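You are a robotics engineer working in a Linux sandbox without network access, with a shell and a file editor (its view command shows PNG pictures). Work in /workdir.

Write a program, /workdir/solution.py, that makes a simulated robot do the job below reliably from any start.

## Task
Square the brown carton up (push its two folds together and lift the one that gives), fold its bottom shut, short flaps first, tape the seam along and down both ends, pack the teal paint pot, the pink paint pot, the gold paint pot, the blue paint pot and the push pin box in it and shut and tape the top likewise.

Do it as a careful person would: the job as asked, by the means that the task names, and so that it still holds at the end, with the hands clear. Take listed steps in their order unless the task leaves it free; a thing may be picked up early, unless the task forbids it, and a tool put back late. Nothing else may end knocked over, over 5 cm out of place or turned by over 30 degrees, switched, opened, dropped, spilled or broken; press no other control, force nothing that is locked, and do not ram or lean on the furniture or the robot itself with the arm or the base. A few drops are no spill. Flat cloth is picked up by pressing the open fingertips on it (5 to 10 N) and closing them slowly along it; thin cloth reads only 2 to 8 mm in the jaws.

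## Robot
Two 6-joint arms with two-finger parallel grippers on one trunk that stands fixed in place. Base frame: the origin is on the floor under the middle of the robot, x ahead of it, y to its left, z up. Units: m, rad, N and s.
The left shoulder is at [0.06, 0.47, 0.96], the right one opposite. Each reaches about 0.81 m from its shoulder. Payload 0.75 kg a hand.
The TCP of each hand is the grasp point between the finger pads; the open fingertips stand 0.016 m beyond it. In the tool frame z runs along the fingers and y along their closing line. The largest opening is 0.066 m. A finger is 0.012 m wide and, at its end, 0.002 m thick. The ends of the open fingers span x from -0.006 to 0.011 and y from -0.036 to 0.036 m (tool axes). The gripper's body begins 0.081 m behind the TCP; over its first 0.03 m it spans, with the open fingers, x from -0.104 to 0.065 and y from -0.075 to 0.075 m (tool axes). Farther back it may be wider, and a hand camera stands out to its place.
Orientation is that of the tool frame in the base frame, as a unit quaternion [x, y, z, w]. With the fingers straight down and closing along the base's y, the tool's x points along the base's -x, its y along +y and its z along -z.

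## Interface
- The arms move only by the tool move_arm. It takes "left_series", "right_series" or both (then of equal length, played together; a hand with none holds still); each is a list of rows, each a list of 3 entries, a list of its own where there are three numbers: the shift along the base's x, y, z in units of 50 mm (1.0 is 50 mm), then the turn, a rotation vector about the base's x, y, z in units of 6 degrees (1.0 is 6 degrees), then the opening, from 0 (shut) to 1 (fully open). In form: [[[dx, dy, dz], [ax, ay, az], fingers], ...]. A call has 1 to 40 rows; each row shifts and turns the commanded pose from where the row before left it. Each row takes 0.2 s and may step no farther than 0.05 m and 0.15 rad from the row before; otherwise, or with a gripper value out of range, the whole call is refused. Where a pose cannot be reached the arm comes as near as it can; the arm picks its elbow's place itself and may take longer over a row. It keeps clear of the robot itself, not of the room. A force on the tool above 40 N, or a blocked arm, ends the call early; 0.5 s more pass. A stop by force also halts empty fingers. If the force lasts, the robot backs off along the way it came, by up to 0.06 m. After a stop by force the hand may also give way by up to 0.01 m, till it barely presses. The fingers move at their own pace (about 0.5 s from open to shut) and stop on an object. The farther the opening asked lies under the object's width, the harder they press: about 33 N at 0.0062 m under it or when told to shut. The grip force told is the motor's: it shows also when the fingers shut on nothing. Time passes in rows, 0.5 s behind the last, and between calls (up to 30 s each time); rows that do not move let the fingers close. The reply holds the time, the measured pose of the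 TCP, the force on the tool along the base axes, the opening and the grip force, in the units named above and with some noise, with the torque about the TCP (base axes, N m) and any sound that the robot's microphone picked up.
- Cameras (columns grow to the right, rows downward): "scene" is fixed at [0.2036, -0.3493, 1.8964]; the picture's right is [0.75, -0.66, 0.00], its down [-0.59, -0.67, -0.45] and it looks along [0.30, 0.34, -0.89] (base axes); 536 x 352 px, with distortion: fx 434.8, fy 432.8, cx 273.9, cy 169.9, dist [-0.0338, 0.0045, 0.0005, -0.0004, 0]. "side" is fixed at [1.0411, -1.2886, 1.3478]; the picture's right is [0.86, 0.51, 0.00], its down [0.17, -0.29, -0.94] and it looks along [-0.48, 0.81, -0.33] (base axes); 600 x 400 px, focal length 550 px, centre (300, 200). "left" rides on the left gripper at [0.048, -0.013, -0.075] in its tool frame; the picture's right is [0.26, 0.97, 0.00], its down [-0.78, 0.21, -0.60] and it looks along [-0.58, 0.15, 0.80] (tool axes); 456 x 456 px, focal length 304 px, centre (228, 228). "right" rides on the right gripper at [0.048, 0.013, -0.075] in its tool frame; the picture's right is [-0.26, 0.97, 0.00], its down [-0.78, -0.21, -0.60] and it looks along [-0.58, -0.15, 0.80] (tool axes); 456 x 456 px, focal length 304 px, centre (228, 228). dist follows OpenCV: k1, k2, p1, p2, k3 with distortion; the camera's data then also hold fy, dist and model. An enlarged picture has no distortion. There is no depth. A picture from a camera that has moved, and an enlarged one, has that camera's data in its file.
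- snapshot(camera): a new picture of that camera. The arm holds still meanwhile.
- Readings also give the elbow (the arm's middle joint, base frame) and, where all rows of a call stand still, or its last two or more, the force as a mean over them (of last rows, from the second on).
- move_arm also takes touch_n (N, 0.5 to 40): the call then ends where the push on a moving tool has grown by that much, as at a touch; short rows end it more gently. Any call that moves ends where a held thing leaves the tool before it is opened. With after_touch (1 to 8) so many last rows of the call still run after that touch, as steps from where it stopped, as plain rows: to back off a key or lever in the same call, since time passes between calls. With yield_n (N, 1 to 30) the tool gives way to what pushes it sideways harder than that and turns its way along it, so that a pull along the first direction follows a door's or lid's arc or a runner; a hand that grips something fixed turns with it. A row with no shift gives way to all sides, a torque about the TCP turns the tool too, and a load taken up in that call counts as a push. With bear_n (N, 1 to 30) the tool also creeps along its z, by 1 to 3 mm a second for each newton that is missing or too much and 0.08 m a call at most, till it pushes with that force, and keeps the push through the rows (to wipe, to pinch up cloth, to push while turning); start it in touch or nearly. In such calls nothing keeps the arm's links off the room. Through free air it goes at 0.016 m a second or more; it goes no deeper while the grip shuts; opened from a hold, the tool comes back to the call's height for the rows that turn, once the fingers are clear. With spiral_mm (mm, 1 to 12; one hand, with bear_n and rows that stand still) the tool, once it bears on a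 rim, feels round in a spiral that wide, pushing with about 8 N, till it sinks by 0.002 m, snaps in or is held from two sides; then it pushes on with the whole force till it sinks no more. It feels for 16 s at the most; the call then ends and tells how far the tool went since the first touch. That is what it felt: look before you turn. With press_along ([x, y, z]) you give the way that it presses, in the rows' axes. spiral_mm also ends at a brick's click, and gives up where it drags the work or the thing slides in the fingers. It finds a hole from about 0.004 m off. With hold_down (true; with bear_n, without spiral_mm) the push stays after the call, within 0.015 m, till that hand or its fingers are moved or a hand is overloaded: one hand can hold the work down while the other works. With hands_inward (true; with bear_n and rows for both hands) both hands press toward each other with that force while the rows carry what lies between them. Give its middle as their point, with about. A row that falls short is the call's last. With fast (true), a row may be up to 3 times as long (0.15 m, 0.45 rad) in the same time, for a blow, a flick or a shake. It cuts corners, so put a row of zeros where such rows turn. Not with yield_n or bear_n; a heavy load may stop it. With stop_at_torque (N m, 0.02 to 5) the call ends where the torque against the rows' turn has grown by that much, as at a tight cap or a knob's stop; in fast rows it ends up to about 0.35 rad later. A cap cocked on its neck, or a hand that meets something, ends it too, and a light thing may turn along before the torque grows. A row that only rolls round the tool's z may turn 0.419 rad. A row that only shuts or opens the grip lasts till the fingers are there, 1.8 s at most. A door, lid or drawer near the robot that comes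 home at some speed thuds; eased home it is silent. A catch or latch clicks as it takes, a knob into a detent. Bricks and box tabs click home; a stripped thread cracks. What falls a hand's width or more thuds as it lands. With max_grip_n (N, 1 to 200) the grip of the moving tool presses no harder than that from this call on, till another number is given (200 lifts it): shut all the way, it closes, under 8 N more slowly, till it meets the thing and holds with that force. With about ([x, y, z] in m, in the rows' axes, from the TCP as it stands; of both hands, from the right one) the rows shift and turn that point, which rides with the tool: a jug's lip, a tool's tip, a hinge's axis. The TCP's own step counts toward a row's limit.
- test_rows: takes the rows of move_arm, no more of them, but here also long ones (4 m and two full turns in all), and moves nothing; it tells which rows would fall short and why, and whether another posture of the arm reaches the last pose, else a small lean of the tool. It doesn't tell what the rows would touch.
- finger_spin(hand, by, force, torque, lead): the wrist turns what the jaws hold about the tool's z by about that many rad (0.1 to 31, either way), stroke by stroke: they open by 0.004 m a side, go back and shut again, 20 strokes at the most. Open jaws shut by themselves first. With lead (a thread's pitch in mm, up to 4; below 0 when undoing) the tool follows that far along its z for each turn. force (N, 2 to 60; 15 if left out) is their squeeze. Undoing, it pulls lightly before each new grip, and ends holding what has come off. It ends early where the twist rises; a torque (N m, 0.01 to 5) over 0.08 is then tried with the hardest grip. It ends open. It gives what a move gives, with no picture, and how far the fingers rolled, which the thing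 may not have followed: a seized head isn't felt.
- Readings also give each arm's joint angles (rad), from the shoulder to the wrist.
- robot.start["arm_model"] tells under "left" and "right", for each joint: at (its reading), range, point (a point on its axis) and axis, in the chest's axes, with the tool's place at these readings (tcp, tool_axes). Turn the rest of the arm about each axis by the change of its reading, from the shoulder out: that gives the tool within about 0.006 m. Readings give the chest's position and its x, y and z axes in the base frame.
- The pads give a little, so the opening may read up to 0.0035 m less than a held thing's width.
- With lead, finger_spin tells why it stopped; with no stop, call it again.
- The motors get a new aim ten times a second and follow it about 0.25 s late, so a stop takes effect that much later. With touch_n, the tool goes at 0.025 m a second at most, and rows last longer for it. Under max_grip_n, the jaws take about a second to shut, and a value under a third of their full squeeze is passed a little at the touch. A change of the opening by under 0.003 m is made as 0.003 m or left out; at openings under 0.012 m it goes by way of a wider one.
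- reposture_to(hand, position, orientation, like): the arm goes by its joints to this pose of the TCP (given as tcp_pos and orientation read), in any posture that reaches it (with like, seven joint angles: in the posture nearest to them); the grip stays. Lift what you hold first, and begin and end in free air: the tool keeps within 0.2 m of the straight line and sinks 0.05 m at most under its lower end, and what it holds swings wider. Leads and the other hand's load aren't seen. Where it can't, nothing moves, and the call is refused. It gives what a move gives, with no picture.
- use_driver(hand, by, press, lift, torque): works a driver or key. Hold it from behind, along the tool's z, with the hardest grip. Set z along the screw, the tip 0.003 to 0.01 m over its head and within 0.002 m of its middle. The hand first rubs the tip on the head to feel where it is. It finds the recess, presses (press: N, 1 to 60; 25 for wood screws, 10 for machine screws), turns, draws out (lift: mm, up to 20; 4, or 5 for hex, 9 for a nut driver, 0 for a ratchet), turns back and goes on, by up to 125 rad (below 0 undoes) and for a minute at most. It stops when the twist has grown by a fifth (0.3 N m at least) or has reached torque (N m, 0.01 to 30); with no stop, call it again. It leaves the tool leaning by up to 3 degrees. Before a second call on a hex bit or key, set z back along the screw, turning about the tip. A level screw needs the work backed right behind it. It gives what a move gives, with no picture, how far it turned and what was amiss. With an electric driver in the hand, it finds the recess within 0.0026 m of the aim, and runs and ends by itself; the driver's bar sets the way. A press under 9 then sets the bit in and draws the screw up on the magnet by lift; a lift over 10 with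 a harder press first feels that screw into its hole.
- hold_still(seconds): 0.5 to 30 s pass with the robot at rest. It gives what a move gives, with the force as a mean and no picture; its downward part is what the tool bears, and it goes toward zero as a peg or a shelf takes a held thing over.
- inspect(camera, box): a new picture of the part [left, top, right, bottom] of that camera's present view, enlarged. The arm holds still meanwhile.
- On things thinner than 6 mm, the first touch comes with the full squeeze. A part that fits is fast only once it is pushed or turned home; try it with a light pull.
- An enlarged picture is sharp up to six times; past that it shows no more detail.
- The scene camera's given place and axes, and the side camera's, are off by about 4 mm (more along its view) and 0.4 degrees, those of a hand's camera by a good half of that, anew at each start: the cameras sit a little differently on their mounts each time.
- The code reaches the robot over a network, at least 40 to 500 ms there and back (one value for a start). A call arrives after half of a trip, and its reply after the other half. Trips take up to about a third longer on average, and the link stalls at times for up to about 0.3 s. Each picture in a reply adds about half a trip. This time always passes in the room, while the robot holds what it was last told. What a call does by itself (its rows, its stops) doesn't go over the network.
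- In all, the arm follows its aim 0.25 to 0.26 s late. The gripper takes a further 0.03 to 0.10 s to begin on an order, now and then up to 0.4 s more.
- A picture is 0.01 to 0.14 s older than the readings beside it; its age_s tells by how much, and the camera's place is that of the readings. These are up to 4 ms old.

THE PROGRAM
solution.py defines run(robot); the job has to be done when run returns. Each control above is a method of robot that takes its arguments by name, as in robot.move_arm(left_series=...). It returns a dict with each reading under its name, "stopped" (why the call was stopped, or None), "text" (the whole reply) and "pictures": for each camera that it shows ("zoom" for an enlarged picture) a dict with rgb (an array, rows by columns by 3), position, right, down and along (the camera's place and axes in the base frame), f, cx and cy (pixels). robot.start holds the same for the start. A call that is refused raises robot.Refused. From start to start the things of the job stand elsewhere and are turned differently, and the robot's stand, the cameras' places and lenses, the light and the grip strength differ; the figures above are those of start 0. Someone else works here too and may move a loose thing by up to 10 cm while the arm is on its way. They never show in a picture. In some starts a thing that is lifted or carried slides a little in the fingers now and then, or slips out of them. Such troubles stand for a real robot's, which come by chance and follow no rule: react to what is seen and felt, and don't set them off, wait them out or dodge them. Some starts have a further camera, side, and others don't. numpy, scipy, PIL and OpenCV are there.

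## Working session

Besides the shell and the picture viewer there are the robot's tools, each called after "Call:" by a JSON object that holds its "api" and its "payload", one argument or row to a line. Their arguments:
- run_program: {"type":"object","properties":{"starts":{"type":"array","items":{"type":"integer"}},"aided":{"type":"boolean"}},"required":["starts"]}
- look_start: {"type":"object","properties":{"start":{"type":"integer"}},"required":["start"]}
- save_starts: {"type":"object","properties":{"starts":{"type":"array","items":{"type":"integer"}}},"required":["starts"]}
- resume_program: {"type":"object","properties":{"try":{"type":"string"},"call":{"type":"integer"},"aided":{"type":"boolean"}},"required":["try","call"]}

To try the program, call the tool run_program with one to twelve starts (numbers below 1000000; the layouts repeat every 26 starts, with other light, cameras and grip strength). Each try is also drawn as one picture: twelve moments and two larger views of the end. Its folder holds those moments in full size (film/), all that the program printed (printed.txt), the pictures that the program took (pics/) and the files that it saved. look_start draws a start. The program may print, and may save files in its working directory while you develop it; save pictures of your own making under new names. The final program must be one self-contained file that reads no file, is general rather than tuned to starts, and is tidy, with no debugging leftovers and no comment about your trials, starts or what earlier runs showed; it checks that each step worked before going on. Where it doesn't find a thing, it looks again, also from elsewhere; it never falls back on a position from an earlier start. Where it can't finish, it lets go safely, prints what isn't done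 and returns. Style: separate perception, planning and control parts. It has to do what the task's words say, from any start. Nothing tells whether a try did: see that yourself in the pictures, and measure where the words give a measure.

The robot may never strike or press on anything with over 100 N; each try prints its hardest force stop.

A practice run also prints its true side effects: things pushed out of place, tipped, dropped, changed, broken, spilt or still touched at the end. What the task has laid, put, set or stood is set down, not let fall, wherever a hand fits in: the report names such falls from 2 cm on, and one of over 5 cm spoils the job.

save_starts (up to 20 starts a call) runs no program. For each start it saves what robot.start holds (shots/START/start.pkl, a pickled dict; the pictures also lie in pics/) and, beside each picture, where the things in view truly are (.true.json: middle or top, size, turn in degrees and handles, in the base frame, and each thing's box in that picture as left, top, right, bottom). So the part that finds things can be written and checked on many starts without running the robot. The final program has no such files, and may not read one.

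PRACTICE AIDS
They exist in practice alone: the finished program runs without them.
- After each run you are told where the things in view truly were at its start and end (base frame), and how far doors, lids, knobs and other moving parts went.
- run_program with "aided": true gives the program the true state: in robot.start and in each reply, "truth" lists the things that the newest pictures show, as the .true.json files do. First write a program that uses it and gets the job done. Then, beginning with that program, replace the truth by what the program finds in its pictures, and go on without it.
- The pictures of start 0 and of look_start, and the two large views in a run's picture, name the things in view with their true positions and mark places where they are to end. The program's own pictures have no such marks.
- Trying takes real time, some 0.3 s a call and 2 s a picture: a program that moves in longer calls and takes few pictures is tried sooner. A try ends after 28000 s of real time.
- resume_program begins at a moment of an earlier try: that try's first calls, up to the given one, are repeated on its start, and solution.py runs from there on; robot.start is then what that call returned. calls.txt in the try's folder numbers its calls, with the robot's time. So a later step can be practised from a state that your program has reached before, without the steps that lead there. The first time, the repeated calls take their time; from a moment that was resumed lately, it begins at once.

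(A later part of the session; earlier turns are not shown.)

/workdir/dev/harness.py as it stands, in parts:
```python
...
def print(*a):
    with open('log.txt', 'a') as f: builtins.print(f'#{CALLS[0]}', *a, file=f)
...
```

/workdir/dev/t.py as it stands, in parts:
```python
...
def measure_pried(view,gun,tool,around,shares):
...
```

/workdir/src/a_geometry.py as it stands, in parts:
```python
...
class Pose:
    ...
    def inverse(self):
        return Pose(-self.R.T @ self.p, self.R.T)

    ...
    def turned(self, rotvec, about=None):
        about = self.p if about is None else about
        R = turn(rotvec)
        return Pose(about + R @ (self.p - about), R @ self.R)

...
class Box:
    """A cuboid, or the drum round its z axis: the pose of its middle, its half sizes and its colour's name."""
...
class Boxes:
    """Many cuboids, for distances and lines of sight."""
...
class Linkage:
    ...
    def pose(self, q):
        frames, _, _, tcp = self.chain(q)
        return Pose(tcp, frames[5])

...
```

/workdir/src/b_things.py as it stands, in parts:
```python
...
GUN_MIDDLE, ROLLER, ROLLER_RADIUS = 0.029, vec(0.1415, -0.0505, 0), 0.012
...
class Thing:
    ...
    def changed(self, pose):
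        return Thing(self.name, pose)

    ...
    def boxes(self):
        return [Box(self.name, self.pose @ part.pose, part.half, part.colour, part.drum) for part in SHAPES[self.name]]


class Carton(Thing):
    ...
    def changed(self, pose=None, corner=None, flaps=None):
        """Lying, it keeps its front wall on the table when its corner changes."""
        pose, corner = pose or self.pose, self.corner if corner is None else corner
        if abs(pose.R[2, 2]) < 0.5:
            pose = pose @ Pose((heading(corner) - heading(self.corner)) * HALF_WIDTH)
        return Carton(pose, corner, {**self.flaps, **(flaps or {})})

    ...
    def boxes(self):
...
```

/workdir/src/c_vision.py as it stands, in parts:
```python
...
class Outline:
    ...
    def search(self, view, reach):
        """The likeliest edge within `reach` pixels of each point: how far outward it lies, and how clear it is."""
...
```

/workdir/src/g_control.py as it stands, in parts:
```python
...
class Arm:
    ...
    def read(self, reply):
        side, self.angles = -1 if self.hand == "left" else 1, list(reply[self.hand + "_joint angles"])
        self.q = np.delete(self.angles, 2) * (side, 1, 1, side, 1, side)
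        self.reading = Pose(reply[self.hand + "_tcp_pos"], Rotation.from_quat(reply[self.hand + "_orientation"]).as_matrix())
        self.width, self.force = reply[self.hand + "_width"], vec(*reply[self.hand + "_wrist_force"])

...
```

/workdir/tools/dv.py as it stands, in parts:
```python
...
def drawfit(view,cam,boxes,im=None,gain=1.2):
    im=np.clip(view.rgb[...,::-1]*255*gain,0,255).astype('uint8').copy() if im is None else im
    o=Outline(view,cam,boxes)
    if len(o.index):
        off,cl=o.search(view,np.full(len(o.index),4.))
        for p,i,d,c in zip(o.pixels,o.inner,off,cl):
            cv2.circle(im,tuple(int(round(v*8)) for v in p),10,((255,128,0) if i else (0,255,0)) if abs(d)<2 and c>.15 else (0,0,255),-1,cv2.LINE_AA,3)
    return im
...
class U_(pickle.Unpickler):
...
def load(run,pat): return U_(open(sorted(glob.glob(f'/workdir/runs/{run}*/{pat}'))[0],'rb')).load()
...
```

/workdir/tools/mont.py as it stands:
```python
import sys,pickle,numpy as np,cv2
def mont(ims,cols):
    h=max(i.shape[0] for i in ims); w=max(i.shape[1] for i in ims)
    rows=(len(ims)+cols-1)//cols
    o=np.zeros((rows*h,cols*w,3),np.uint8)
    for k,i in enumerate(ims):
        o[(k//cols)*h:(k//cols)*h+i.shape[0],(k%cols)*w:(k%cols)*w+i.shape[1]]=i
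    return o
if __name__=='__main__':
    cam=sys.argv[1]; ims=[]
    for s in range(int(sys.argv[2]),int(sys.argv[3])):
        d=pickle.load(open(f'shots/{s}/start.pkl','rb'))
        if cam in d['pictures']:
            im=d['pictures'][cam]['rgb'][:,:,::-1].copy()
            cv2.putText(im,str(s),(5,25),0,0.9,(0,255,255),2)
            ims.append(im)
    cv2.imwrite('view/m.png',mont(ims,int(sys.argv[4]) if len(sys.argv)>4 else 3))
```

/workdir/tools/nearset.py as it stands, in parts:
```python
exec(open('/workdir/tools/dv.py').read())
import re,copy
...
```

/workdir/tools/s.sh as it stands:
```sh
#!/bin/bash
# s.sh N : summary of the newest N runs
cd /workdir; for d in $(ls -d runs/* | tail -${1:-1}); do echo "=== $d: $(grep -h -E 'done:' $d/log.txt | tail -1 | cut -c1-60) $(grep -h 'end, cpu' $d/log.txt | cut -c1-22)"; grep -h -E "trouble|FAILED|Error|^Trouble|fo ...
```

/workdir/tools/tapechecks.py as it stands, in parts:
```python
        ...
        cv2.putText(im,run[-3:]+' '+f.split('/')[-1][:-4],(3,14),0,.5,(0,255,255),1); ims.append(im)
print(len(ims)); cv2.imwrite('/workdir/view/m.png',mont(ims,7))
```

Call:
{"api": "run_program", "payload": {
  "starts": [170,184,185,188,208,210,186,190,166,187],
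  "aided": true
}}

```text
start 170: the program ran to its end; ended at 917 s after 480 calls; force stops 0; side effects: none; picture: runs/171_start170/film.png
truly, at the start (base frame, m): brown carton middle [0.43, 0.025, 0.742], turned -90.0 degrees; teal paint pot middle [0.59, 0.215, 0.76], turned -79.0 degrees; brown carton inside top [0.388, 0.025, 0.818], turned -90.0 degrees; pink paint pot middle [0.57, 0.3, 0.76], turned -76.0 degrees; gold paint pot middle [0.605, -0.285, 0.76], turned -99.0 degrees; blue paint pot middle [0.62, -0.37, 0.76], turned -103.0 degrees; push pin box middle [0.45, 0.28, 0.757], turned -87.0 degrees; brown carton left bottom flap middle [0.348, 0.055, 0.748], turned to 0.0 degrees (shut 90.0, open 0.0); brown carton front bottom flap middle [0.344, 0.025, 0.742], turned to 0.0 degrees (shut 90.0, open 0.0); brown carton left wall middle [0.43, 0.055, 0.748], turned to 2.0 degrees (shut 90.0, open 0.0); brown carton left top flap middle [0.512, 0.055, 0.748], turned to 0.0 degrees (shut 90.0, open 0.0); brown carton front top flap middle [0.516, 0.025, 0.742], turned to 0.0 degrees (shut 90.0, open 0.0); brown carton back bottom flap middle [0.344, -0.125, 0.751], turned to 0.0 degrees (shut 90.0, open 0.0); brown carton back wall middle [0.43, -0.125, 0.751], turned to 178.0 degrees (shut 90.0, open 0.0); red tape gun middle [0.442, -0.421, 0.769], turned 10.0 degrees
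truly, at the end (base frame, m): brown carton middle [0.389, -0.123, 0.864], turned -28.0 degrees; teal paint pot middle [0.326, 0.351, 0.76], turned -80.0 degrees; brown carton inside top [0.425, -0.055, 0.906], turned -28.0 degrees; pink paint pot middle [0.574, 0.354, 0.76], turned -80.0 degrees; gold paint pot middle [0.605, -0.285, 0.76], turned -99.0 degrees; blue paint pot middle [0.62, -0.37, 0.76], turned -103.0 degrees; push pin box middle [0.449, 0.405, 0.757], turned -87.0 degrees; red tape gun middle [0.444, -0.423, 0.769], turned 18.0 degrees
truly, parts that move: brown carton left bottom flap turns from 90 (shut) to 0 (open) degrees: 0 at the start, -0.4 to 138.8 on the way, 90 at the end; brown carton front bottom flap turns from 90 (shut) to 0 (open) degrees: 0 at the start, -3.1 to 90.3 on the way, 90.1 at the end; brown carton left wall turns from 90 (shut) to 0 (open) degrees: 2 at the start, 2 to 134.3 on the way, 88.5 at the end; brown carton left top flap turns from 90 (shut) to 0 (open) degrees: 0 at the start, -1.3 to 0 on the way, -0.9 at the end; brown carton front top flap turns from 90 (shut) to 0 (open) degrees: 0 at the start, -0.8 to 4.9 on the way, 1.9 at the end; brown carton back bottom flap turns from 90 (shut) to 0 (open) degrees: 0 at the start, -9.2 to 90.3 on the way, 90.3 at the end; brown carton back wall turns from 90 (shut) to 0 (open) degrees: 178 at the start, 45.7 to 178 on the way, 91.5 at the end; brown carton back top flap turns from 90 (shut) to 0 (open) degrees: 0 at the start, -1.5 to 1.9 on the way, -0.9 at the end

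start 184: the program ran to its end; ended at 756 s after 459 calls; force stops 0; side effects: none; picture: runs/171_start184/film.png
truly, at the start (base frame, m): brown carton middle [0.451, 0.098, 0.742], turned -80.0 degrees; teal paint pot middle [0.703, 0.213, 0.76], turned -116.0 degrees; brown carton inside top [0.409, 0.091, 0.818], turned -80.0 degrees; pink paint pot middle [0.598, 0.367, 0.76], turned -60.0 degrees; gold paint pot middle [0.68, -0.13, 0.76], turned -95.0 degrees; blue paint pot middle [0.653, -0.288, 0.76], turned -70.0 degrees; push pin box middle [0.525, 0.275, 0.757], turned -87.0 degrees; brown carton back bottom flap middle [0.392, -0.065, 0.751], turned to 0.0 degrees (shut 90.0, open 0.0); brown carton right bottom flap middle [0.401, -0.094, 0.744], turned to -0.0 degrees (shut 90.0, open 0.0); brown carton left bottom flap middle [0.364, 0.113, 0.748], turned to 0.0 degrees (shut 90.0, open 0.0); brown carton left wall middle [0.445, 0.128, 0.748], turned to 2.0 degrees (shut 90.0, open 0.0); brown carton front bottom flap middle [0.366, 0.083, 0.742], turned to 0.0 degrees (shut 90.0, open 0.0); brown carton back wall middle [0.477, -0.05, 0.751], turned to 178.0 degrees (shut 90.0, open 0.0); brown carton right wall middle [0.482, -0.079, 0.744], turned to 2.0 degrees (shut 90.0, open 0.0); brown carton left top flap middle [0.526, 0.142, 0.748], turned to 0.0 degrees (shut 90.0, open 0.0); brown carton front top flap middle [0.536, 0.113, 0.742], turned to 0.0 degrees (shut 90.0, open 0.0)
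truly, at the end (base frame, m): brown carton middle [0.393, -0.124, 0.864], turned -31.0 degrees; teal paint pot middle [0.703, 0.213, 0.76], turned -116.0 degrees; brown carton inside top [0.432, -0.058, 0.906], turned -31.0 degrees; pink paint pot middle [0.598, 0.367, 0.76], turned -60.0 degrees; gold paint pot middle [0.68, -0.13, 0.76], turned -95.0 degrees; blue paint pot middle [0.653, -0.288, 0.76], turned -70.0 degrees; push pin box middle [0.502, 0.406, 0.757], turned -51.0 degrees; red tape gun middle [0.565, -0.415, 0.769], turned -9.0 degrees
truly, parts that move: brown carton back bottom flap turns from 90 (shut) to 0 (open) degrees: 0 at the start, -6.7 to 90.3 on the way, 90.3 at the end; brown carton right bottom flap turns from 90 (shut) to 0 (open) degrees: -0 at the start, -0 to 136.9 on the way, 90 at the end; brown carton left bottom flap turns from 90 (shut) to 0 (open) degrees: 0 at the start, 0 to 136.9 on the way, 90 at the end; brown carton left wall turns from 90 (shut) to 0 (open) degrees: 2 at the start, 2 to 133.5 on the way, 88.5 at the end; brown carton front bottom flap turns from 90 (shut) to 0 (open) degrees: 0 at the start, -4.4 to 90.3 on the way, 90.2 at the end; brown carton back wall turns from 90 (shut) to 0 (open) degrees: 178 at the start, 46.5 to 178 on the way, 91.5 at the end; brown carton right wall turns from 90 (shut) to 0 (open) degrees: 2 at the start, 2 to 133.5 on the way, 88.5 at the end; brown carton left top flap turns from 90 (shut) to 0 (open) degrees: 0 at the start, -1.3 to 0 on the way, -1 at the end

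start 185: the program ran to its end; ended at 836 s after 485 calls; force stops 0; side effects: none; picture: runs/171_start185/film.png
truly, at the start (base frame, m): brown carton middle [0.438, 0.123, 0.742], turned -117.0 degrees; teal paint pot middle [0.613, 0.225, 0.76], turned -90.0 degrees; brown carton inside top [0.401, 0.143, 0.818], turned -117.0 degrees; pink paint pot middle [0.617, 0.343, 0.76], turned -94.0 degrees; gold paint pot middle [0.48, -0.281, 0.76], turned -126.0 degrees; blue paint pot middle [0.655, -0.269, 0.76], turned -120.0 degrees; push pin box middle [0.441, 0.373, 0.757], turned -86.0 degrees; brown carton back wall middle [0.369, -0.01, 0.751], turned to 178.0 degrees (shut 90.0, open 0.0); brown carton back top flap middle [0.446, -0.05, 0.751], turned to 0.0 degrees (shut 90.0, open 0.0); brown carton right bottom flap middle [0.282, 0.001, 0.744], turned to -0.0 degrees (shut 90.0, open 0.0); brown carton back bottom flap middle [0.293, 0.029, 0.751], turned to 0.0 degrees (shut 90.0, open 0.0); brown carton left bottom flap middle [0.378, 0.188, 0.748], turned to 0.0 degrees (shut 90.0, open 0.0); brown carton front bottom flap middle [0.361, 0.163, 0.742], turned to 0.0 degrees (shut 90.0, open 0.0); brown carton left wall middle [0.452, 0.15, 0.748], turned to 2.0 degrees (shut 90.0, open 0.0); brown carton front top flap middle [0.515, 0.084, 0.742], turned to 0.0 degrees (shut 90.0, open 0.0); brown carton left top flap middle [0.525, 0.112, 0.748], turned to 0.0 degrees (shut 90.0, open 0.0)
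truly, at the end (base frame, m): brown carton middle [0.384, -0.12, 0.864], turned -29.0 degrees; teal paint pot middle [0.57, 0.438, 0.76], turned -57.0 degrees; brown carton inside top [0.421, -0.053, 0.906], turned -29.0 degrees; pink paint pot middle [0.617, 0.347, 0.76], turned -98.0 degrees; gold paint pot middle [0.427, -0.342, 0.76], turned -126.0 degrees; blue paint pot middle [0.655, -0.269, 0.76], turned -120.0 degrees; push pin box middle [0.446, 0.41, 0.757], turned -86.0 degrees; red tape gun middle [0.505, -0.431, 0.769], turned -18.0 degrees
truly, parts that move: brown carton back wall turns from 90 (shut) to 0 (open) degrees: 178 at the start, 45.9 to 178 on the way, 91.6 at the end; brown carton back top flap turns from 90 (shut) to 0 (open) degrees: 0 at the start, -2.7 to 2.1 on the way, -1.3 at the end; brown carton right bottom flap turns from 90 (shut) to 0 (open) degrees: -0 at the start, -0.3 to 137.1 on the way, 90 at the end; brown carton back bottom flap turns from 90 (shut) to 0 (open) degrees: 0 at the start, -10.4 to 90.3 on the way, 90.3 at the end; brown carton left bottom flap turns from 90 (shut) to 0 (open) degrees: 0 at the start, -0.9 to 138.2 on the way, 90 at the end; brown carton front bottom flap turns from 90 (shut) to 0 (open) degrees: 0 at the start, -3.9 to 90.3 on the way, 90.2 at the end; brown carton left wall turns from 90 (shut) to 0 (open) degrees: 2 at the start, 2 to 134.1 on the way, 88.4 at the end; brown carton front top flap turns from 90 (shut) to 0 (open) degrees: 0 at the start, 0 to 5.6 on the way, 1.7 at the end

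start 188: the program ran to its end; ended at 782 s after 455 calls; force stops 0; side effects: none; picture: runs/171_start188/film.png
truly, at the start (base frame, m): brown carton middle [0.481, -0.009, 0.742], turned -92.0 degrees; teal paint pot middle [0.594, 0.271, 0.76], turned -104.0 degrees; brown carton inside top [0.439, -0.007, 0.818], turned -92.0 degrees; pink paint pot middle [0.601, 0.401, 0.76], turned -66.0 degrees; gold paint pot middle [0.676, -0.211, 0.76], turned -90.0 degrees; blue paint pot middle [0.732, -0.319, 0.76], turned -137.0 degrees; push pin box middle [0.409, 0.262, 0.757], turned -84.0 degrees; brown carton left bottom flap middle [0.4, 0.025, 0.748], turned to 0.0 degrees (shut 90.0, open 0.0); brown carton left wall middle [0.482, 0.021, 0.748], turned to 2.0 degrees (shut 90.0, open 0.0); brown carton front bottom flap middle [0.395, -0.005, 0.742], turned to 0.0 degrees (shut 90.0, open 0.0); brown carton left top flap middle [0.565, 0.018, 0.748], turned to 0.0 degrees (shut 90.0, open 0.0); red tape gun middle [0.499, -0.398, 0.769], turned 0.0 degrees; brown carton front top flap middle [0.567, -0.012, 0.742], turned to 0.0 degrees (shut 90.0, open 0.0)
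truly, at the end (base frame, m): brown carton middle [0.393, -0.122, 0.864], turned -29.0 degrees; teal paint pot middle [0.485, 0.401, 0.76], turned -69.0 degrees; brown carton inside top [0.431, -0.055, 0.906], turned -29.0 degrees; pink paint pot middle [0.601, 0.401, 0.76], turned -66.0 degrees; gold paint pot middle [0.676, -0.211, 0.76], turned -90.0 degrees; blue paint pot middle [0.732, -0.319, 0.76], turned -137.0 degrees; push pin box middle [0.334, 0.354, 0.757], turned -85.0 degrees; red tape gun middle [0.505, -0.397, 0.769], turned -17.0 degrees
truly, parts that move: brown carton left bottom flap turns from 90 (shut) to 0 (open) degrees: 0 at the start, 0 to 138.2 on the way, 90 at the end; brown carton left wall turns from 90 (shut) to 0 (open) degrees: 2 at the start, 2 to 133.2 on the way, 87.8 at the end; brown carton front bottom flap turns from 90 (shut) to 0 (open) degrees: 0 at the start, -3.6 to 90.3 on the way, 90.2 at the end; brown carton left top flap turns from 90 (shut) to 0 (open) degrees: 0 at the start, -1.3 to 0 on the way, -1 at the end; brown carton front top flap turns from 90 (shut) to 0 (open) degrees: 0 at the start, 0 to 4.6 on the way, 1.7 at the end; brown carton back bottom flap turns from 90 (shut) to 0 (open) degrees: 0 at the start, -9.1 to 90.3 on the way, 90.3 at the end; brown carton back wall turns from 90 (shut) to 0 (open) degrees: 178 at the start, 46.8 to 178 on the way, 92.2 at the end; brown carton back top flap turns from 90 (shut) to 0 (open) degrees: 0 at the start, -1.2 to 1.8 on the way, 0.2 at the end

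start 208: the program ran to its end; ended at 813 s after 442 calls; force stops 0; side effects: none; picture: runs/171_start208/film.png
truly, at the start (base frame, m): brown carton middle [0.417, 0.004, 0.742], turned -87.0 degrees; teal paint pot middle [0.517, 0.235, 0.76], turned -48.0 degrees; brown carton inside top [0.375, 0.002, 0.818], turned -87.0 degrees; pink paint pot middle [0.573, 0.396, 0.76], turned -60.0 degrees; gold paint pot middle [0.695, -0.201, 0.76], turned -109.0 degrees; blue paint pot middle [0.707, -0.291, 0.76], turned -93.0 degrees; push pin box middle [0.477, 0.344, 0.757], turned -54.0 degrees; brown carton left wall middle [0.416, 0.034, 0.748], turned to 2.0 degrees (shut 90.0, open 0.0); brown carton left bottom flap middle [0.334, 0.03, 0.748], turned to 0.0 degrees (shut 90.0, open 0.0); brown carton left top flap middle [0.498, 0.038, 0.748], turned to 0.0 degrees (shut 90.0, open 0.0); brown carton front bottom flap middle [0.331, 0.0, 0.742], turned to 0.0 degrees (shut 90.0, open 0.0); brown carton front top flap middle [0.504, 0.009, 0.742], turned to 0.0 degrees (shut 90.0, open 0.0); red tape gun middle [0.432, -0.408, 0.769], turned 11.0 degrees; brown carton back wall middle [0.425, -0.145, 0.751], turned to 178.0 degrees (shut 90.0, open 0.0); brown carton back bottom flap middle [0.339, -0.15, 0.751], turned to 0.0 degrees (shut 90.0, open 0.0); brown carton back top flap middle [0.511, -0.141, 0.751], turned to 0.0 degrees (shut 90.0, open 0.0)
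truly, at the end (base frame, m): brown carton middle [0.384, -0.123, 0.864], turned -31.0 degrees; teal paint pot middle [0.332, 0.355, 0.76], turned -48.0 degrees; brown carton inside top [0.424, -0.057, 0.906], turned -31.0 degrees; pink paint pot middle [0.573, 0.396, 0.76], turned -60.0 degrees; gold paint pot middle [0.695, -0.201, 0.76], turned -109.0 degrees; blue paint pot middle [0.707, -0.291, 0.76], turned -93.0 degrees; push pin box middle [0.457, 0.404, 0.757], turned -54.0 degrees; red tape gun middle [0.426, -0.415, 0.769], turned 21.0 degrees
truly, parts that move: brown carton left wall turns from 90 (shut) to 0 (open) degrees: 2 at the start, 2 to 134.3 on the way, 88.3 at the end; brown carton left bottom flap turns from 90 (shut) to 0 (open) degrees: 0 at the start, 0 to 138.2 on the way, 90 at the end; brown carton left top flap turns from 90 (shut) to 0 (open) degrees: 0 at the start, -1.3 to 0 on the way, -1 at the end; brown carton front bottom flap turns from 90 (shut) to 0 (open) degrees: 0 at the start, -3.1 to 90.3 on the way, 90.1 at the end; brown carton front top flap turns from 90 (shut) to 0 (open) degrees: 0 at the start, 0 to 3.9 on the way, 1.9 at the end; brown carton back wall turns from 90 (shut) to 0 (open) degrees: 178 at the start, 45.7 to 178 on the way, 91.7 at the end; brown carton back bottom flap turns from 90 (shut) to 0 (open) degrees: 0 at the start, -12.3 to 90.3 on the way, 90.3 at the end; brown carton back top flap turns from 90 (shut) to 0 (open) degrees: 0 at the start, -1.6 to 1.9 on the way, -0.9 at the end

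start 210: the program ran to its end; ended at 782 s after 431 calls; force stops 0; side effects: none; picture: runs/171_start210/film.png
truly, at the start (base frame, m): teal paint pot middle [0.704, 0.212, 0.76], turned -116.0 degrees; brown carton inside top [0.409, 0.091, 0.818], turned -80.0 degrees; pink paint pot middle [0.598, 0.367, 0.76], turned -60.0 degrees; gold paint pot middle [0.68, -0.13, 0.76], turned -95.0 degrees; blue paint pot middle [0.653, -0.289, 0.76], turned -70.0 degrees; push pin box middle [0.525, 0.275, 0.757], turned -87.0 degrees; red tape gun middle [0.566, -0.412, 0.769], turned 4.0 degrees; paint cup middle [0.1, 0.96, 0.783], turned 65.0 degrees; paint cup middle [0.0, 0.96, 0.783], turned 165.0 degrees
truly, at the end (base frame, m): brown carton middle [0.397, -0.124, 0.864], turned -26.0 degrees; teal paint pot middle [0.704, 0.212, 0.76], turned -116.0 degrees; brown carton inside top [0.43, -0.055, 0.906], turned -26.0 degrees; pink paint pot middle [0.598, 0.367, 0.76], turned -60.0 degrees; gold paint pot middle [0.68, -0.13, 0.76], turned -95.0 degrees; blue paint pot middle [0.653, -0.289, 0.76], turned -70.0 degrees; push pin box middle [0.482, 0.408, 0.757], turned -52.0 degrees
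truly, parts that move: brown carton left bottom flap turns from 90 (shut) to 0 (open) degrees: 0 at the start, -0.2 to 136.8 on the way, 90 at the end; brown carton front bottom flap turns from 90 (shut) to 0 (open) degrees: 0 at the start, -3 to 90.3 on the way, 90.2 at the end; brown carton left wall turns from 90 (shut) to 0 (open) degrees: 2 at the start, 2 to 132.7 on the way, 88.5 at the end; brown carton left top flap turns from 90 (shut) to 0 (open) degrees: 0 at the start, -1.3 to 0 on the way, -1 at the end; brown carton front top flap turns from 90 (shut) to 0 (open) degrees: 0 at the start, -0.1 to 3.7 on the way, 1.9 at the end; brown carton back bottom flap turns from 90 (shut) to 0 (open) degrees: 0 at the start, -12 to 90.3 on the way, 90.3 at the end; brown carton back wall turns from 90 (shut) to 0 (open) degrees: 178 at the start, 47.3 to 178 on the way, 91.5 at the end; brown carton right bottom flap turns from 90 (shut) to 0 (open) degrees: -0 at the start, -0.3 to 137.9 on the way, 90 at the end

start 186: the program ran to its end; ended at 956 s after 460 calls; force stops 0; side effects: none; picture: runs/171_start186/film.png
truly, at the start (base frame, m): brown carton middle [0.463, 0.092, 0.742], turned -93.0 degrees; teal paint pot middle [0.59, 0.215, 0.76], turned -79.0 degrees; brown carton inside top [0.421, 0.095, 0.818], turned -93.0 degrees; pink paint pot middle [0.61, 0.322, 0.76], turned -102.0 degrees; gold paint pot middle [0.499, -0.312, 0.76], turned -84.0 degrees; blue paint pot middle [0.743, -0.344, 0.76], turned -105.0 degrees; push pin box middle [0.463, 0.29, 0.757], turned -90.0 degrees; brown carton left bottom flap middle [0.382, 0.127, 0.748], turned to 0.0 degrees (shut 90.0, open 0.0); brown carton front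 bottom flap middle [0.377, 0.097, 0.742], turned to 0.0 degrees (shut 90.0, open 0.0); brown carton left wall middle [0.464, 0.123, 0.748], turned to 2.0 degrees (shut 90.0, open 0.0); brown carton back bottom flap middle [0.369, -0.053, 0.751], turned to 0.0 degrees (shut 90.0, open 0.0); brown carton right bottom flap middle [0.372, -0.083, 0.744], turned to -0.0 degrees (shut 90.0, open 0.0); brown carton left top flap middle [0.547, 0.118, 0.748], turned to 0.0 degrees (shut 90.0, open 0.0); brown carton front top flap middle [0.549, 0.088, 0.742], turned to 0.0 degrees (shut 90.0, open 0.0); brown carton back wall middle [0.455, -0.057, 0.751], turned to 178.0 degrees (shut 90.0, open 0.0); brown carton right wall middle [0.454, -0.088, 0.744], turned to 2.0 degrees (shut 90.0, open 0.0)
truly, at the end (base frame, m): brown carton middle [0.392, -0.128, 0.864], turned -27.0 degrees; teal paint pot middle [0.329, 0.353, 0.76], turned -79.0 degrees; brown carton inside top [0.427, -0.059, 0.906], turned -27.0 degrees; pink paint pot middle [0.61, 0.322, 0.76], turned -102.0 degrees; gold paint pot middle [0.499, -0.312, 0.76], turned -84.0 degrees; blue paint pot middle [0.743, -0.344, 0.76], turned -105.0 degrees; push pin box middle [0.459, 0.404, 0.757], turned -55.0 degrees; red tape gun middle [0.504, -0.482, 0.769], turned 13.0 degrees
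truly, parts that move: brown carton left bottom flap turns from 90 (shut) to 0 (open) degrees: 0 at the start, 0 to 137.3 on the way, 90 at the end; brown carton front bottom flap turns from 90 (shut) to 0 (open) degrees: 0 at the start, -2.4 to 90.3 on the way, 90.2 at the end; brown carton left wall turns from 90 (shut) to 0 (open) degrees: 2 at the start, 2 to 134.8 on the way, 88.7 at the end; brown carton back bottom flap turns from 90 (shut) to 0 (open) degrees: 0 at the start, -8.9 to 90.3 on the way, 90.3 at the end; brown carton right bottom flap turns from 90 (shut) to 0 (open) degrees: -0 at the start, -0.4 to 136.8 on the way, 90 at the end; brown carton left top flap turns from 90 (shut) to 0 (open) degrees: 0 at the start, -1.3 to 0 on the way, -0.9 at the end; brown carton front top flap turns from 90 (shut) to 0 (open) degrees: 0 at the start, 0 to 3.4 on the way, 1.9 at the end; brown carton back wall turns from 90 (shut) to 0 (open) degrees: 178 at the start, 45.2 to 178 on the way, 91.3 at the end

start 190: the program ran to its end; ended at 802 s after 449 calls; force stops 0; side effects: none; picture: runs/171_start190/film.png
truly, at the start (base frame, m): brown carton middle [0.332, 0.063, 0.742], turned -77.0 degrees; teal paint pot middle [0.48, 0.229, 0.76], turned -52.0 degrees; brown carton inside top [0.291, 0.054, 0.818], turned -77.0 degrees; pink paint pot middle [0.498, 0.382, 0.76], turned -85.0 degrees; gold paint pot middle [0.692, -0.212, 0.76], turned -76.0 degrees; blue paint pot middle [0.683, -0.313, 0.76], turned -72.0 degrees; push pin box middle [0.267, 0.233, 0.757], turned -80.0 degrees; brown carton back bottom flap middle [0.281, -0.102, 0.751], turned to 0.0 degrees (shut 90.0, open 0.0); brown carton back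 wall middle [0.365, -0.083, 0.751], turned to 178.0 degrees (shut 90.0, open 0.0); brown carton back top flap middle [0.45, -0.063, 0.751], turned to 0.0 degrees (shut 90.0, open 0.0); brown carton left top flap middle [0.405, 0.111, 0.748], turned to 0.0 degrees (shut 90.0, open 0.0); brown carton left wall middle [0.325, 0.093, 0.748], turned to 2.0 degrees (shut 90.0, open 0.0); brown carton front bottom flap middle [0.248, 0.044, 0.742], turned to 0.0 degrees (shut 90.0, open 0.0); brown carton left bottom flap middle [0.245, 0.074, 0.748], turned to 0.0 degrees (shut 90.0, open 0.0); brown carton front top flap middle [0.416, 0.083, 0.742], turned to 0.0 degrees (shut 90.0, open 0.0); red tape gun middle [0.381, -0.377, 0.769], turned 8.0 degrees
truly, at the end (base frame, m): brown carton middle [0.394, -0.126, 0.864], turned -26.0 degrees; teal paint pot middle [0.604, 0.402, 0.76], turned -17.0 degrees; brown carton inside top [0.428, -0.057, 0.906], turned -26.0 degrees; pink paint pot middle [0.498, 0.382, 0.76], turned -85.0 degrees; gold paint pot middle [0.692, -0.212, 0.76], turned -76.0 degrees; blue paint pot middle [0.683, -0.313, 0.76], turned -72.0 degrees; push pin box middle [0.33, 0.353, 0.757], turned -80.0 degrees; red tape gun middle [0.38, -0.375, 0.769], turned 21.0 degrees
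truly, parts that move: brown carton back bottom flap turns from 90 (shut) to 0 (open) degrees: 0 at the start, -12.6 to 90.3 on the way, 90.3 at the end; brown carton back wall turns from 90 (shut) to 0 (open) degrees: 178 at the start, 45 to 178 on the way, 92.5 at the end; brown carton back top flap turns from 90 (shut) to 0 (open) degrees: 0 at the start, -2.2 to 1.9 on the way, -1.5 at the end; brown carton left top flap turns from 90 (shut) to 0 (open) degrees: 0 at the start, -1.3 to 0 on the way, -1 at the end; brown carton left wall turns from 90 (shut) to 0 (open) degrees: 2 at the start, 2 to 135 on the way, 87.5 at the end; brown carton front bottom flap turns from 90 (shut) to 0 (open) degrees: 0 at the start, -0.9 to 90.3 on the way, 90.2 at the end; brown carton left bottom flap turns from 90 (shut) to 0 (open) degrees: 0 at the start, -0.6 to 136.8 on the way, 90 at the end; brown carton front top flap turns from 90 (shut) to 0 (open) degrees: 0 at the start, 0 to 2.8 on the way, 1.5 at the end

start 166: the program ran to its end; ended at 847 s after 454 calls; force stops 0; side effects: none; picture: runs/171_start166/film.png
truly, at the start (base frame, m): brown carton middle [0.408, 0.011, 0.742], turned -97.0 degrees; teal paint pot middle [0.546, 0.214, 0.76], turned -110.0 degrees; brown carton inside top [0.367, 0.016, 0.818], turned -97.0 degrees; pink paint pot middle [0.649, 0.245, 0.76], turned -65.0 degrees; gold paint pot middle [0.518, -0.315, 0.76], turned -121.0 degrees; blue paint pot middle [0.67, -0.34, 0.76], turned -121.0 degrees; push pin box middle [0.367, 0.255, 0.757], turned -108.0 degrees; brown carton left bottom flap middle [0.33, 0.051, 0.748], turned to 0.0 degrees (shut 90.0, open 0.0); brown carton left wall middle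 [0.412, 0.041, 0.748], turned to 2.0 degrees (shut 90.0, open 0.0); brown carton back bottom flap middle [0.304, -0.127, 0.751], turned to 0.0 degrees (shut 90.0, open 0.0); brown carton front bottom flap middle [0.323, 0.022, 0.742], turned to 0.0 degrees (shut 90.0, open 0.0); brown carton right bottom flap middle [0.304, -0.158, 0.744], turned to -0.0 degrees (shut 90.0, open 0.0); brown carton left top flap middle [0.494, 0.03, 0.748], turned to 0.0 degrees (shut 90.0, open 0.0); brown carton back wall middle [0.389, -0.138, 0.751], turned to 178.0 degrees (shut 90.0, open 0.0); brown carton right wall middle [0.386, -0.168, 0.744], turned to 2.0 degrees (shut 90.0, open 0.0); brown carton front top flap middle [0.494, 0.0, 0.742], turned to 0.0 degrees (shut 90.0, open 0.0)
truly, at the end (base frame, m): brown carton middle [0.387, -0.122, 0.864], turned -27.0 degrees; teal paint pot middle [0.426, 0.431, 0.76], turned -109.0 degrees; brown carton inside top [0.422, -0.054, 0.906], turned -27.0 degrees; pink paint pot middle [0.578, 0.332, 0.76], turned -64.0 degrees; gold paint pot middle [0.518, -0.315, 0.76], turned -121.0 degrees; blue paint pot middle [0.67, -0.34, 0.76], turned -121.0 degrees; push pin box middle [0.326, 0.357, 0.757], turned -108.0 degrees; red tape gun middle [0.466, -0.461, 0.769], turned 17.0 degrees
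truly, parts that move: brown carton left bottom flap turns from 90 (shut) to 0 (open) degrees: 0 at the start, -0.9 to 137.3 on the way, 89.9 at the end; brown carton left wall turns from 90 (shut) to 0 (open) degrees: 2 at the start, 2 to 135 on the way, 88.6 at the end; brown carton back bottom flap turns from 90 (shut) to 0 (open) degrees: 0 at the start, -11.8 to 90.3 on the way, 90.2 at the end; brown carton front bottom flap turns from 90 (shut) to 0 (open) degrees: 0 at the start, -1.3 to 90.3 on the way, 90.2 at the end; brown carton right bottom flap turns from 90 (shut) to 0 (open) degrees: -0 at the start, -0.7 to 136.7 on the way, 89.9 at the end; brown carton left top flap turns from 90 (shut) to 0 (open) degrees: 0 at the start, -1.3 to 0 on the way, -1 at the end; brown carton back wall turns from 90 (shut) to 0 (open) degrees: 178 at the start, 45 to 178 on the way, 91.4 at the end; brown carton right wall turns from 90 (shut) to 0 (open) degrees: 2 at the start, 2 to 135 on the way, 88.6 at the end

start 187: the program ran to its end; ended at 794 s after 462 calls; force stops 0; side effects: none; picture: runs/171_start187/film.png
truly, at the start (base frame, m): brown carton middle [0.475, 0.01, 0.742], turned -105.0 degrees; teal paint pot middle [0.555, 0.215, 0.76], turned -73.0 degrees; brown carton inside top [0.434, 0.021, 0.818], turned -105.0 degrees; pink paint pot middle [0.674, 0.346, 0.76], turned -45.0 degrees; gold paint pot middle [0.657, -0.217, 0.76], turned -73.0 degrees; blue paint pot middle [0.7, -0.296, 0.76], turned -94.0 degrees; push pin box middle [0.381, 0.287, 0.757], turned -58.0 degrees; brown carton left bottom flap middle [0.404, 0.061, 0.748], turned to 0.0 degrees (shut 90.0, open 0.0); brown carton front bottom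 flap middle [0.392, 0.033, 0.742], turned to 0.0 degrees (shut 90.0, open 0.0); brown carton left wall middle [0.483, 0.039, 0.748], turned to 2.0 degrees (shut 90.0, open 0.0); brown carton left top flap middle [0.562, 0.017, 0.748], turned to 0.0 degrees (shut 90.0, open 0.0); brown carton front top flap middle [0.558, -0.013, 0.742], turned to 0.0 degrees (shut 90.0, open 0.0); brown carton back bottom flap middle [0.352, -0.111, 0.751], turned to 0.0 degrees (shut 90.0, open 0.0); brown carton back wall middle [0.435, -0.134, 0.751], turned to 178.0 degrees (shut 90.0, open 0.0); brown carton right bottom flap middle [0.348, -0.141, 0.744], turned to -0.0 degrees (shut 90.0, open 0.0); red tape gun middle [0.551, -0.427, 0.769], turned 3.0 degrees
truly, at the end (base frame, m): brown carton middle [0.385, -0.127, 0.864], turned -29.0 degrees; teal paint pot middle [0.551, 0.377, 0.76], turned -73.0 degrees; brown carton inside top [0.422, -0.059, 0.906], turned -29.0 degrees; pink paint pot middle [0.674, 0.346, 0.76], turned -45.0 degrees; gold paint pot middle [0.657, -0.217, 0.76], turned -73.0 degrees; blue paint pot middle [0.7, -0.296, 0.76], turned -94.0 degrees; push pin box middle [0.324, 0.354, 0.757], turned -58.0 degrees; red tape gun middle [0.549, -0.434, 0.769], turned 16.0 degrees
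truly, parts that move: brown carton left bottom flap turns from 90 (shut) to 0 (open) degrees: 0 at the start, -0.2 to 137.2 on the way, 90 at the end; brown carton front bottom flap turns from 90 (shut) to 0 (open) degrees: 0 at the start, -3.9 to 90.3 on the way, 90.2 at the end; brown carton left wall turns from 90 (shut) to 0 (open) degrees: 2 at the start, 2 to 135 on the way, 88.3 at the end; brown carton left top flap turns from 90 (shut) to 0 (open) degrees: 0 at the start, -1.3 to 0 on the way, -1 at the end; brown carton front top flap turns from 90 (shut) to 0 (open) degrees: 0 at the start, -0.2 to 3.5 on the way, 1.6 at the end; brown carton back bottom flap turns from 90 (shut) to 0 (open) degrees: 0 at the start, -11.9 to 90.3 on the way, 90.3 at the end; brown carton back wall turns from 90 (shut) to 0 (open) degrees: 178 at the start, 45 to 178 on the way, 91.7 at the end; brown carton right bottom flap turns from 90 (shut) to 0 (open) degrees: -0 at the start, -0.1 to 136.8 on the way, 90 at the end
```

```bash
cd /workdir; tools/s.sh 10 | cut -c1-120; python3 tools/lat2.py 171_ | cut -c1-170; python3 - <<'EOF'
import re,glob,numpy as np
E=[]
for d in sorted(glob.glob('/workdir/runs/171_*')):
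    row=[]
    for l in open(d+'/log.txt'):
        m=re.search(r'sight (\S+) (\S+) (\S+) -> (\S+) (\S+) (\S+) true (\S+) (\S+) (\S+) fit (\d+) (\d+)',l)
        if m:
            v=np.array(m.groups(),float); E.append(np.r_[v[:3]-v[6:9],v[3:6]-v[6:9]]); row.append('%d>%d(%d)'%(v[1]-v[7],v[4]-v[7],v[9]))
    print(d[-3:],' '.join(row))
E=np.array(E); print(E.mean(0).round(1),E.std(0).round(1),np.abs(E).max(0))
EOF
```

```text
=== runs/171_start166: #454 done: taping the bottom cpu 12 #454 end, cpu 32.5 TRU
#5 > search carton | TRUE 
=== runs/171_start170: #480 done: taping the bottom cpu 12 #480 end, cpu 32.8 TRU
#5 > search carton | TRUE 
=== runs/171_start184: #459 done: taping the bottom cpu 14 #459 end, cpu 34.9 TRU
#5 > search carton | TRUE 
=== runs/171_start185: #485 done: taping the bottom cpu 13 #485 end, cpu 33.2 TRU
#5 > search carton | TRUE 
#33 > search push pin box | TRUE 
=== runs/171_start186: #460 done: taping the bottom cpu 13 #460 end, cpu 33.8 TRU
#5 > search carton | TRUE 
=== runs/171_start187: #462 done: taping the bottom cpu 13 #462 end, cpu 33.4 TRU
#5 > search carton | TRUE 
=== runs/171_start188: #455 done: taping the bottom cpu 12 #455 end, cpu 32.4 TRU
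#5 > search carton | TRUE 
=== runs/171_start190: #449 done: taping the bottom cpu 12 #449 end, cpu 34.5 TRU
#5 > search carton | TRUE 
=== runs/171_start208: #442 done: taping the bottom cpu 13 #442 end, cpu 35.5 TRU
#5 > search carton | TRUE 
#34 > search tape gun | TRUE 
=== runs/171_start210: #431 done: taping the bottom cpu 13 #431 end, cpu 32.4 TRU
#5 > search carton | TRUE 
171_166 331 (( | start 1 wall 0 0 4 2 | top 0 0 1 sw -0/-0 | 2nd -1 2 1 1 | w 20
171_170 357 (( | start 3 wall -1 0 -1 -3 | top 0 -3 2 sw -1/-0 | 2nd 0 4 3 3 | w 20
171_184 333 (( | start 1 wall 1 -2 -1 | top 15 9 9 sw 2/-0 | 2nd 5 4 1 1 | w 24
171_185 357 (( | start 1 wall 2 5 3 5 | top -4 3 -1 sw -0/-0 | 2nd 5 2 7 7 | w 19
171_186 337 (( | start 1 wall -1 0 2 | top 3 -1 -1 sw 0/-0 | 2nd 3 2 4 5 | w 20
171_187 336 (( | start 2 wall -1 -3 -3 | top 2 0 0 sw 0/-0 | 2nd 4 4 3 2 | w 20
171_188 334 (( | start 1 wall 5 2 8 | top -2 -5 -3 sw 0/0 | 2nd 4 2 2 0 | w 19
171_190 326 (( | start 6 wall 1 2 1 -1 -1 | top 8 7 7 sw 1/-0 | 2nd 6 6 7 6 | w 20
171_208 319 (( | start 6 wall 1 0 -1 | top 2 5 6 sw -1/-0 | 2nd 5 3 4 4 | w 20
171_210 306 (( | start 4 wall 1 -2 -3 | top -1 2 2 sw -0/0 | 2nd 3 0 -1 0 | w 21
166 -6>-3(39) -4>-3(32) -1>1(38) 1>0(40) -2>-1(47) -2>-4(39)
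170 0>0(46) -1>2(38) 1>1(45) 1>0(44) 0>1(37) -2>0(30)
184 -1>-6(14) -7>3(6) -7>-2(9) -7>-2(12) -11>1(11) -10>-4(10)
185 -5>-3(36) -5>-3(41) -6>-6(36) -5>-4(45) -6>-6(40) -8>-5(43)
186 -1>-2(35) -1>5(19) 3>0(32) -2>-3(30) -2>1(25) -1>-3(28)
187 3>1(20) 1>2(13) 2>0(18) 0>-3(23) -4>1(19) 1>-2(17)
188 -3>1(38) 1>3(34) 3>3(39) 1>0(38) 1>3(37) 2>1(35)
190 7>4(34) 2>5(26) 4>2(26) 0>1(32) 3>3(30) 4>3(32)
208 4>4(37) 1>2(37) 2>2(40) 6>2(36) -1>3(37) 1>1(36)
210 2>2(45) -1>3(38) 0>0(41) 0>0(42) -1>-1(45) 0>1(35)
[-3.6 -0.9  4.4 -4.1  0.   4.4] [4.5 3.7 1.7 4.4 2.8 1.8] [13. 11.  8. 11.  6.  9.]
```

```bash
cd /workdir && cat tools/dv.py | head -40; grep -h sight runs/171_start184/log.txt; ls runs/171_start184/sg_*
```

```text
"""helpers for offline work with the sources"""
import sys,pickle,json,glob,time,os
sys.path.insert(0,'/workdir/tools')
from mont import mont
for f in sorted(glob.glob('/workdir/src/*.py')): exec(compile(open(f).read(),f,'exec'))
np.set_printoptions(precision=3,suppress=True,linewidth=200)
campose=camera_pose
def truths(s):
    T={}
    for f in glob.glob(f'/workdir/shots/{s}/pics/*.true.json'):
        for t in json.load(open(f))['things']: T[t['name']]=t
    return T
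def drawfit(view,cam,boxes,im=None,gain=1.2):
    im=np.clip(view.rgb[...,::-1]*255*gain,0,255).astype('uint8').copy() if im is None else im
    o=Outline(view,cam,boxes)
    if len(o.index):
        off,cl=o.search(view,np.full(len(o.index),4.))
        for p,i,d,c in zip(o.pixels,o.inner,off,cl):
            cv2.circle(im,tuple(int(round(v*8)) for v in p),10,((255,128,0) if i else (0,255,0)) if abs(d)<2 and c>.15 else (0,0,255),-1,cv2.LINE_AA,3)
    return im
def layout(s):
    D=pickle.load(open('/workdir/view/worlds.pkl','rb'))[s]; w=World()
    for n,(x,y,a) in D.items():
        w.put(flat_carton(x,y,a,.74) if n==CARTON else Thing(n,Pose.on_level(x,y,.74+GUN_MIDDLE*(n==GUN),a)))
    return w
LAYOUTS=list(range(14))+[20]
LK={h:Linkage(h) for h in HANDS}
class U_(pickle.Unpickler):
    def persistent_load(s, i): return None if i=='robot' else globals()[i]
def load(run,pat): return U_(open(sorted(glob.glob(f'/workdir/runs/{run}*/{pat}'))[0],'rb')).load()
def show(views,thing,around,k=2,crop=True,cams=None):
    ims=[]
    for i,v in enumerate(views):
        im=cv2.resize(np.clip(v.rgb[...,::-1]*300,0,255).astype('uint8'),None,fx=k,fy=k,interpolation=cv2.INTER_CUBIC)
        o=Outline(v,cams[i] if cams else v.pose,Boxes(thing.boxes()+[Box(b.name,b.pose,b.half,None,b.drum) for b in around]))
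        if len(o.index):
            for p,inn,d,c in zip(o.pixels,o.inner,*o.search(v,np.full(len(o.index),4.))):
                cv2.circle(im,tuple(int(round(((x+.5)*k-.5)*8)) for x in p),12,((255,128,0) if inn else (0,255,0)) if abs(d)<2 and c>.15 else (255,0,255) if inn else (0,0,255),-1,cv2.LINE_AA,3)
            if crop:
                lo=np.maximum(o.pixels.min(0)-30,0).astype(int)*k; hi=(o.pixels.max(0)+30).astype(int)*k; im=im[lo[1]:hi[1],lo[0]:hi[0]]
#349    sight 119 -1 7 -> 114 -6 9 true 118 0 -0 fit 14 34
#352    sight 129 -3 -4 -> 133 7 -5 true 134 4 -11 fit 6 14
#355    sight 124 0 11 -> 125 5 11 true 127 7 5 fit 9 13
#358    sight 111 1 17 -> 112 6 17 true 113 8 9 fit 12 13
#361    sight 102 1 18 -> 104 13 16 true 108 12 11 fit 11 15
#364    sight 93 2 20 -> 96 8 19 true 94 12 12 fit 10 15
runs/171_start184/sg_349.pkl
runs/171_start184/sg_352.pkl
runs/171_start184/sg_355.pkl
runs/171_start184/sg_358.pkl
runs/171_start184/sg_361.pkl
runs/171_start184/sg_364.pkl
```

```bash
cd /workdir && cat > tools/sg.py <<'EOF'
exec(open('/workdir/tools/dv.py').read())
ims=[]
for run,k in (('171_start184',0),('171_start184',1),('171_start184',3),('171_start184',5),('171_start187',1),('171_start187',5),('171_start210',1),('171_start210',5)):
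    f=sorted(glob.glob(f'/workdir/runs/{run}/sg_*.pkl'))[k]
    view,gun,tool,around,frame,g,T=U_(open(f,'rb')).load()
    out,fit=measure_pried(view,gun,tool,around,(0,-.3,.3))
    im=drawfit(view,view.pose,Boxes(out.boxes()+[Box(b.name,b.pose,b.half,None,b.drum) for b in around]))
    im=cv2.resize(im,(390,390)); cv2.putText(im,run[-3:]+' '+str(k),(3,14),0,.5,(0,255,255),1); ims.append(im)
cv2.imwrite('/workdir/view/m.png',mont(ims,4))
EOF
python3 tools/sg.py
```

```text
(no output)
```

View /workdir/view/m.png

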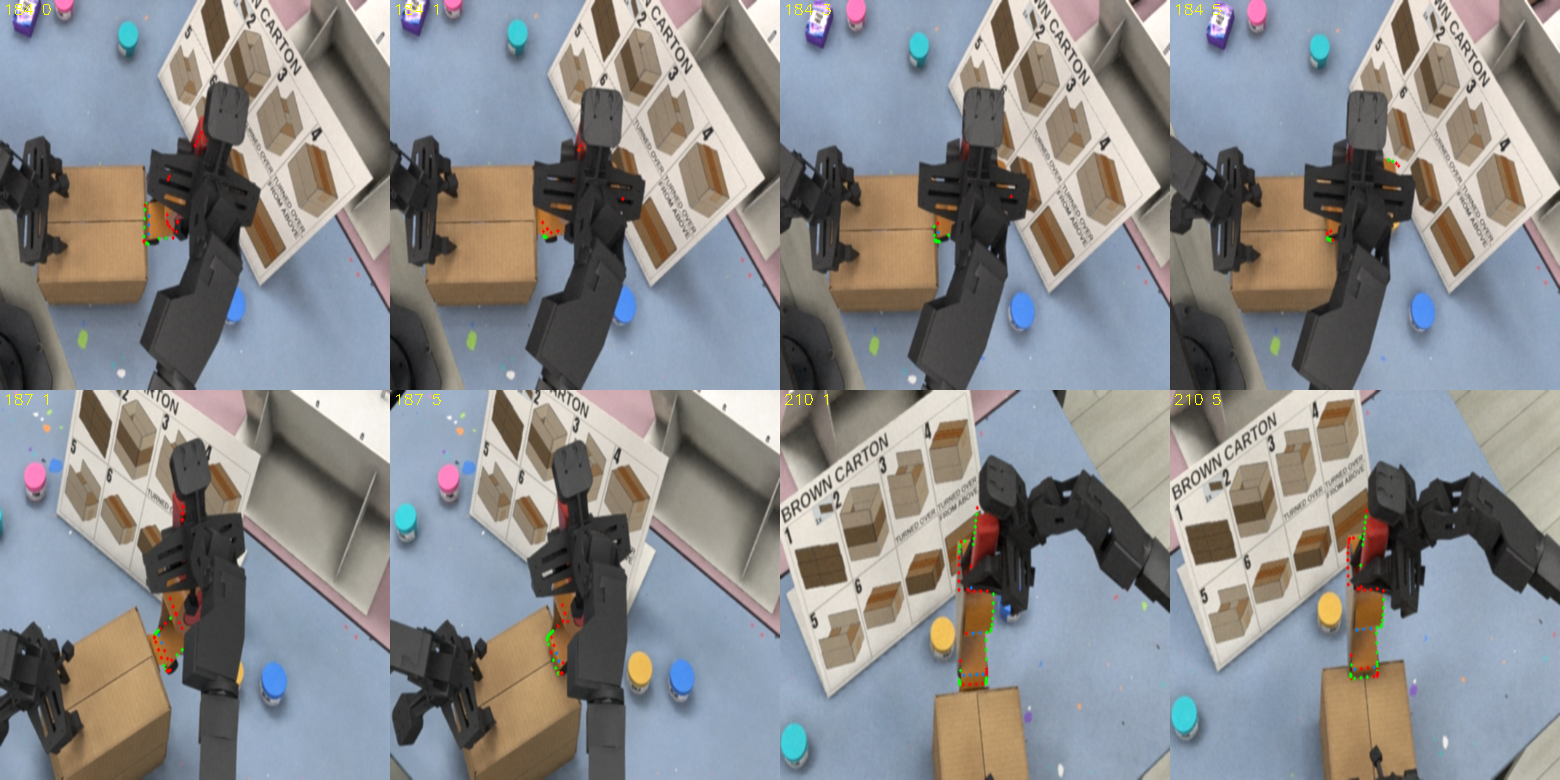

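```bash
cd /workdir && cat > tools/sg2.py <<'EOF'
exec(open('/workdir/tools/dv.py').read())
from multiprocessing import Pool
def one(f):
    view,gun,tool,around,frame,g,T=U_(open(f,'rb')).load(); R=[]
    for sw in (-5,-3,0,3,5):
        guess=gun.changed(gun.pose.turned(frame.R[:,0]*rad(sw),tool.p)); row=[]
        e=lambda p:(frame.inverse()(p(ROLLER))-frame.inverse()(g(ROLLER)))*1e3
        for shares in ((0,),(0,-.3,.3),(0,-.4,.4)):
            out,fit=measure_pried(view,guess,tool,around,shares)
            row.append(np.r_[e(out.pose if fit.matched>12 else guess.pose),fit.matched])
        R.append([np.r_[e(guess.pose),0]]+row)
    return np.array(R)
F=sorted(glob.glob('/workdir/runs/171_*/sg_*.pkl'))
F=[f for f in F if '184' not in f.split('/')[-2]]
with Pool(8) as p: A=np.array(p.map(one,F))
for i,sw in enumerate((-5,-3,0,3,5)):
    print(sw,' | '.join('y rms %.1f max %.0f n>8 %d, x %.1f z %.1f'%(np.sqrt((A[:,i,k,1]**2).mean()),np.abs(A[:,i,k,1]).max(),(np.abs(A[:,i,k,1])>8).sum(),A[:,i,k,0].std(),A[:,i,k,2].std()) for k in range(4)))
EOF
OMP_NUM_THREADS=1 OPENBLAS_NUM_THREADS=1 timeout 500 python3 tools/sg2.py
```

```text
-5 y rms 17.8 max 26 n>8 54, x 4.6 z 1.5 | y rms 5.4 max 21 n>8 5, x 4.5 z 1.8 | y rms 4.3 max 17 n>8 2, x 4.3 z 1.8 | y rms 3.5 max 17 n>8 2, x 4.5 z 1.7
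-3 y rms 11.1 max 19 n>8 46, x 4.6 z 1.5 | y rms 3.1 max 10 n>8 2, x 4.5 z 1.7 | y rms 3.5 max 10 n>8 2, x 4.3 z 1.7 | y rms 3.0 max 10 n>8 1, x 4.5 z 1.7
0 y rms 3.1 max 9 n>8 1, x 4.6 z 1.5 | y rms 2.7 max 7 n>8 0, x 4.5 z 1.6 | y rms 2.7 max 7 n>8 0, x 4.4 z 1.6 | y rms 2.8 max 7 n>8 0, x 4.5 z 1.7
3 y rms 10.7 max 17 n>8 43, x 4.6 z 1.5 | y rms 2.9 max 7 n>8 0, x 4.4 z 1.6 | y rms 2.9 max 6 n>8 0, x 3.9 z 1.6 | y rms 2.8 max 6 n>8 0, x 4.2 z 1.6
5 y rms 17.4 max 24 n>8 54, x 4.6 z 1.6 | y rms 7.3 max 20 n>8 10, x 4.3 z 1.6 | y rms 3.8 max 18 n>8 1, x 4.1 z 1.6 | y rms 4.6 max 20 n>8 2, x 4.2 z 1.7
```

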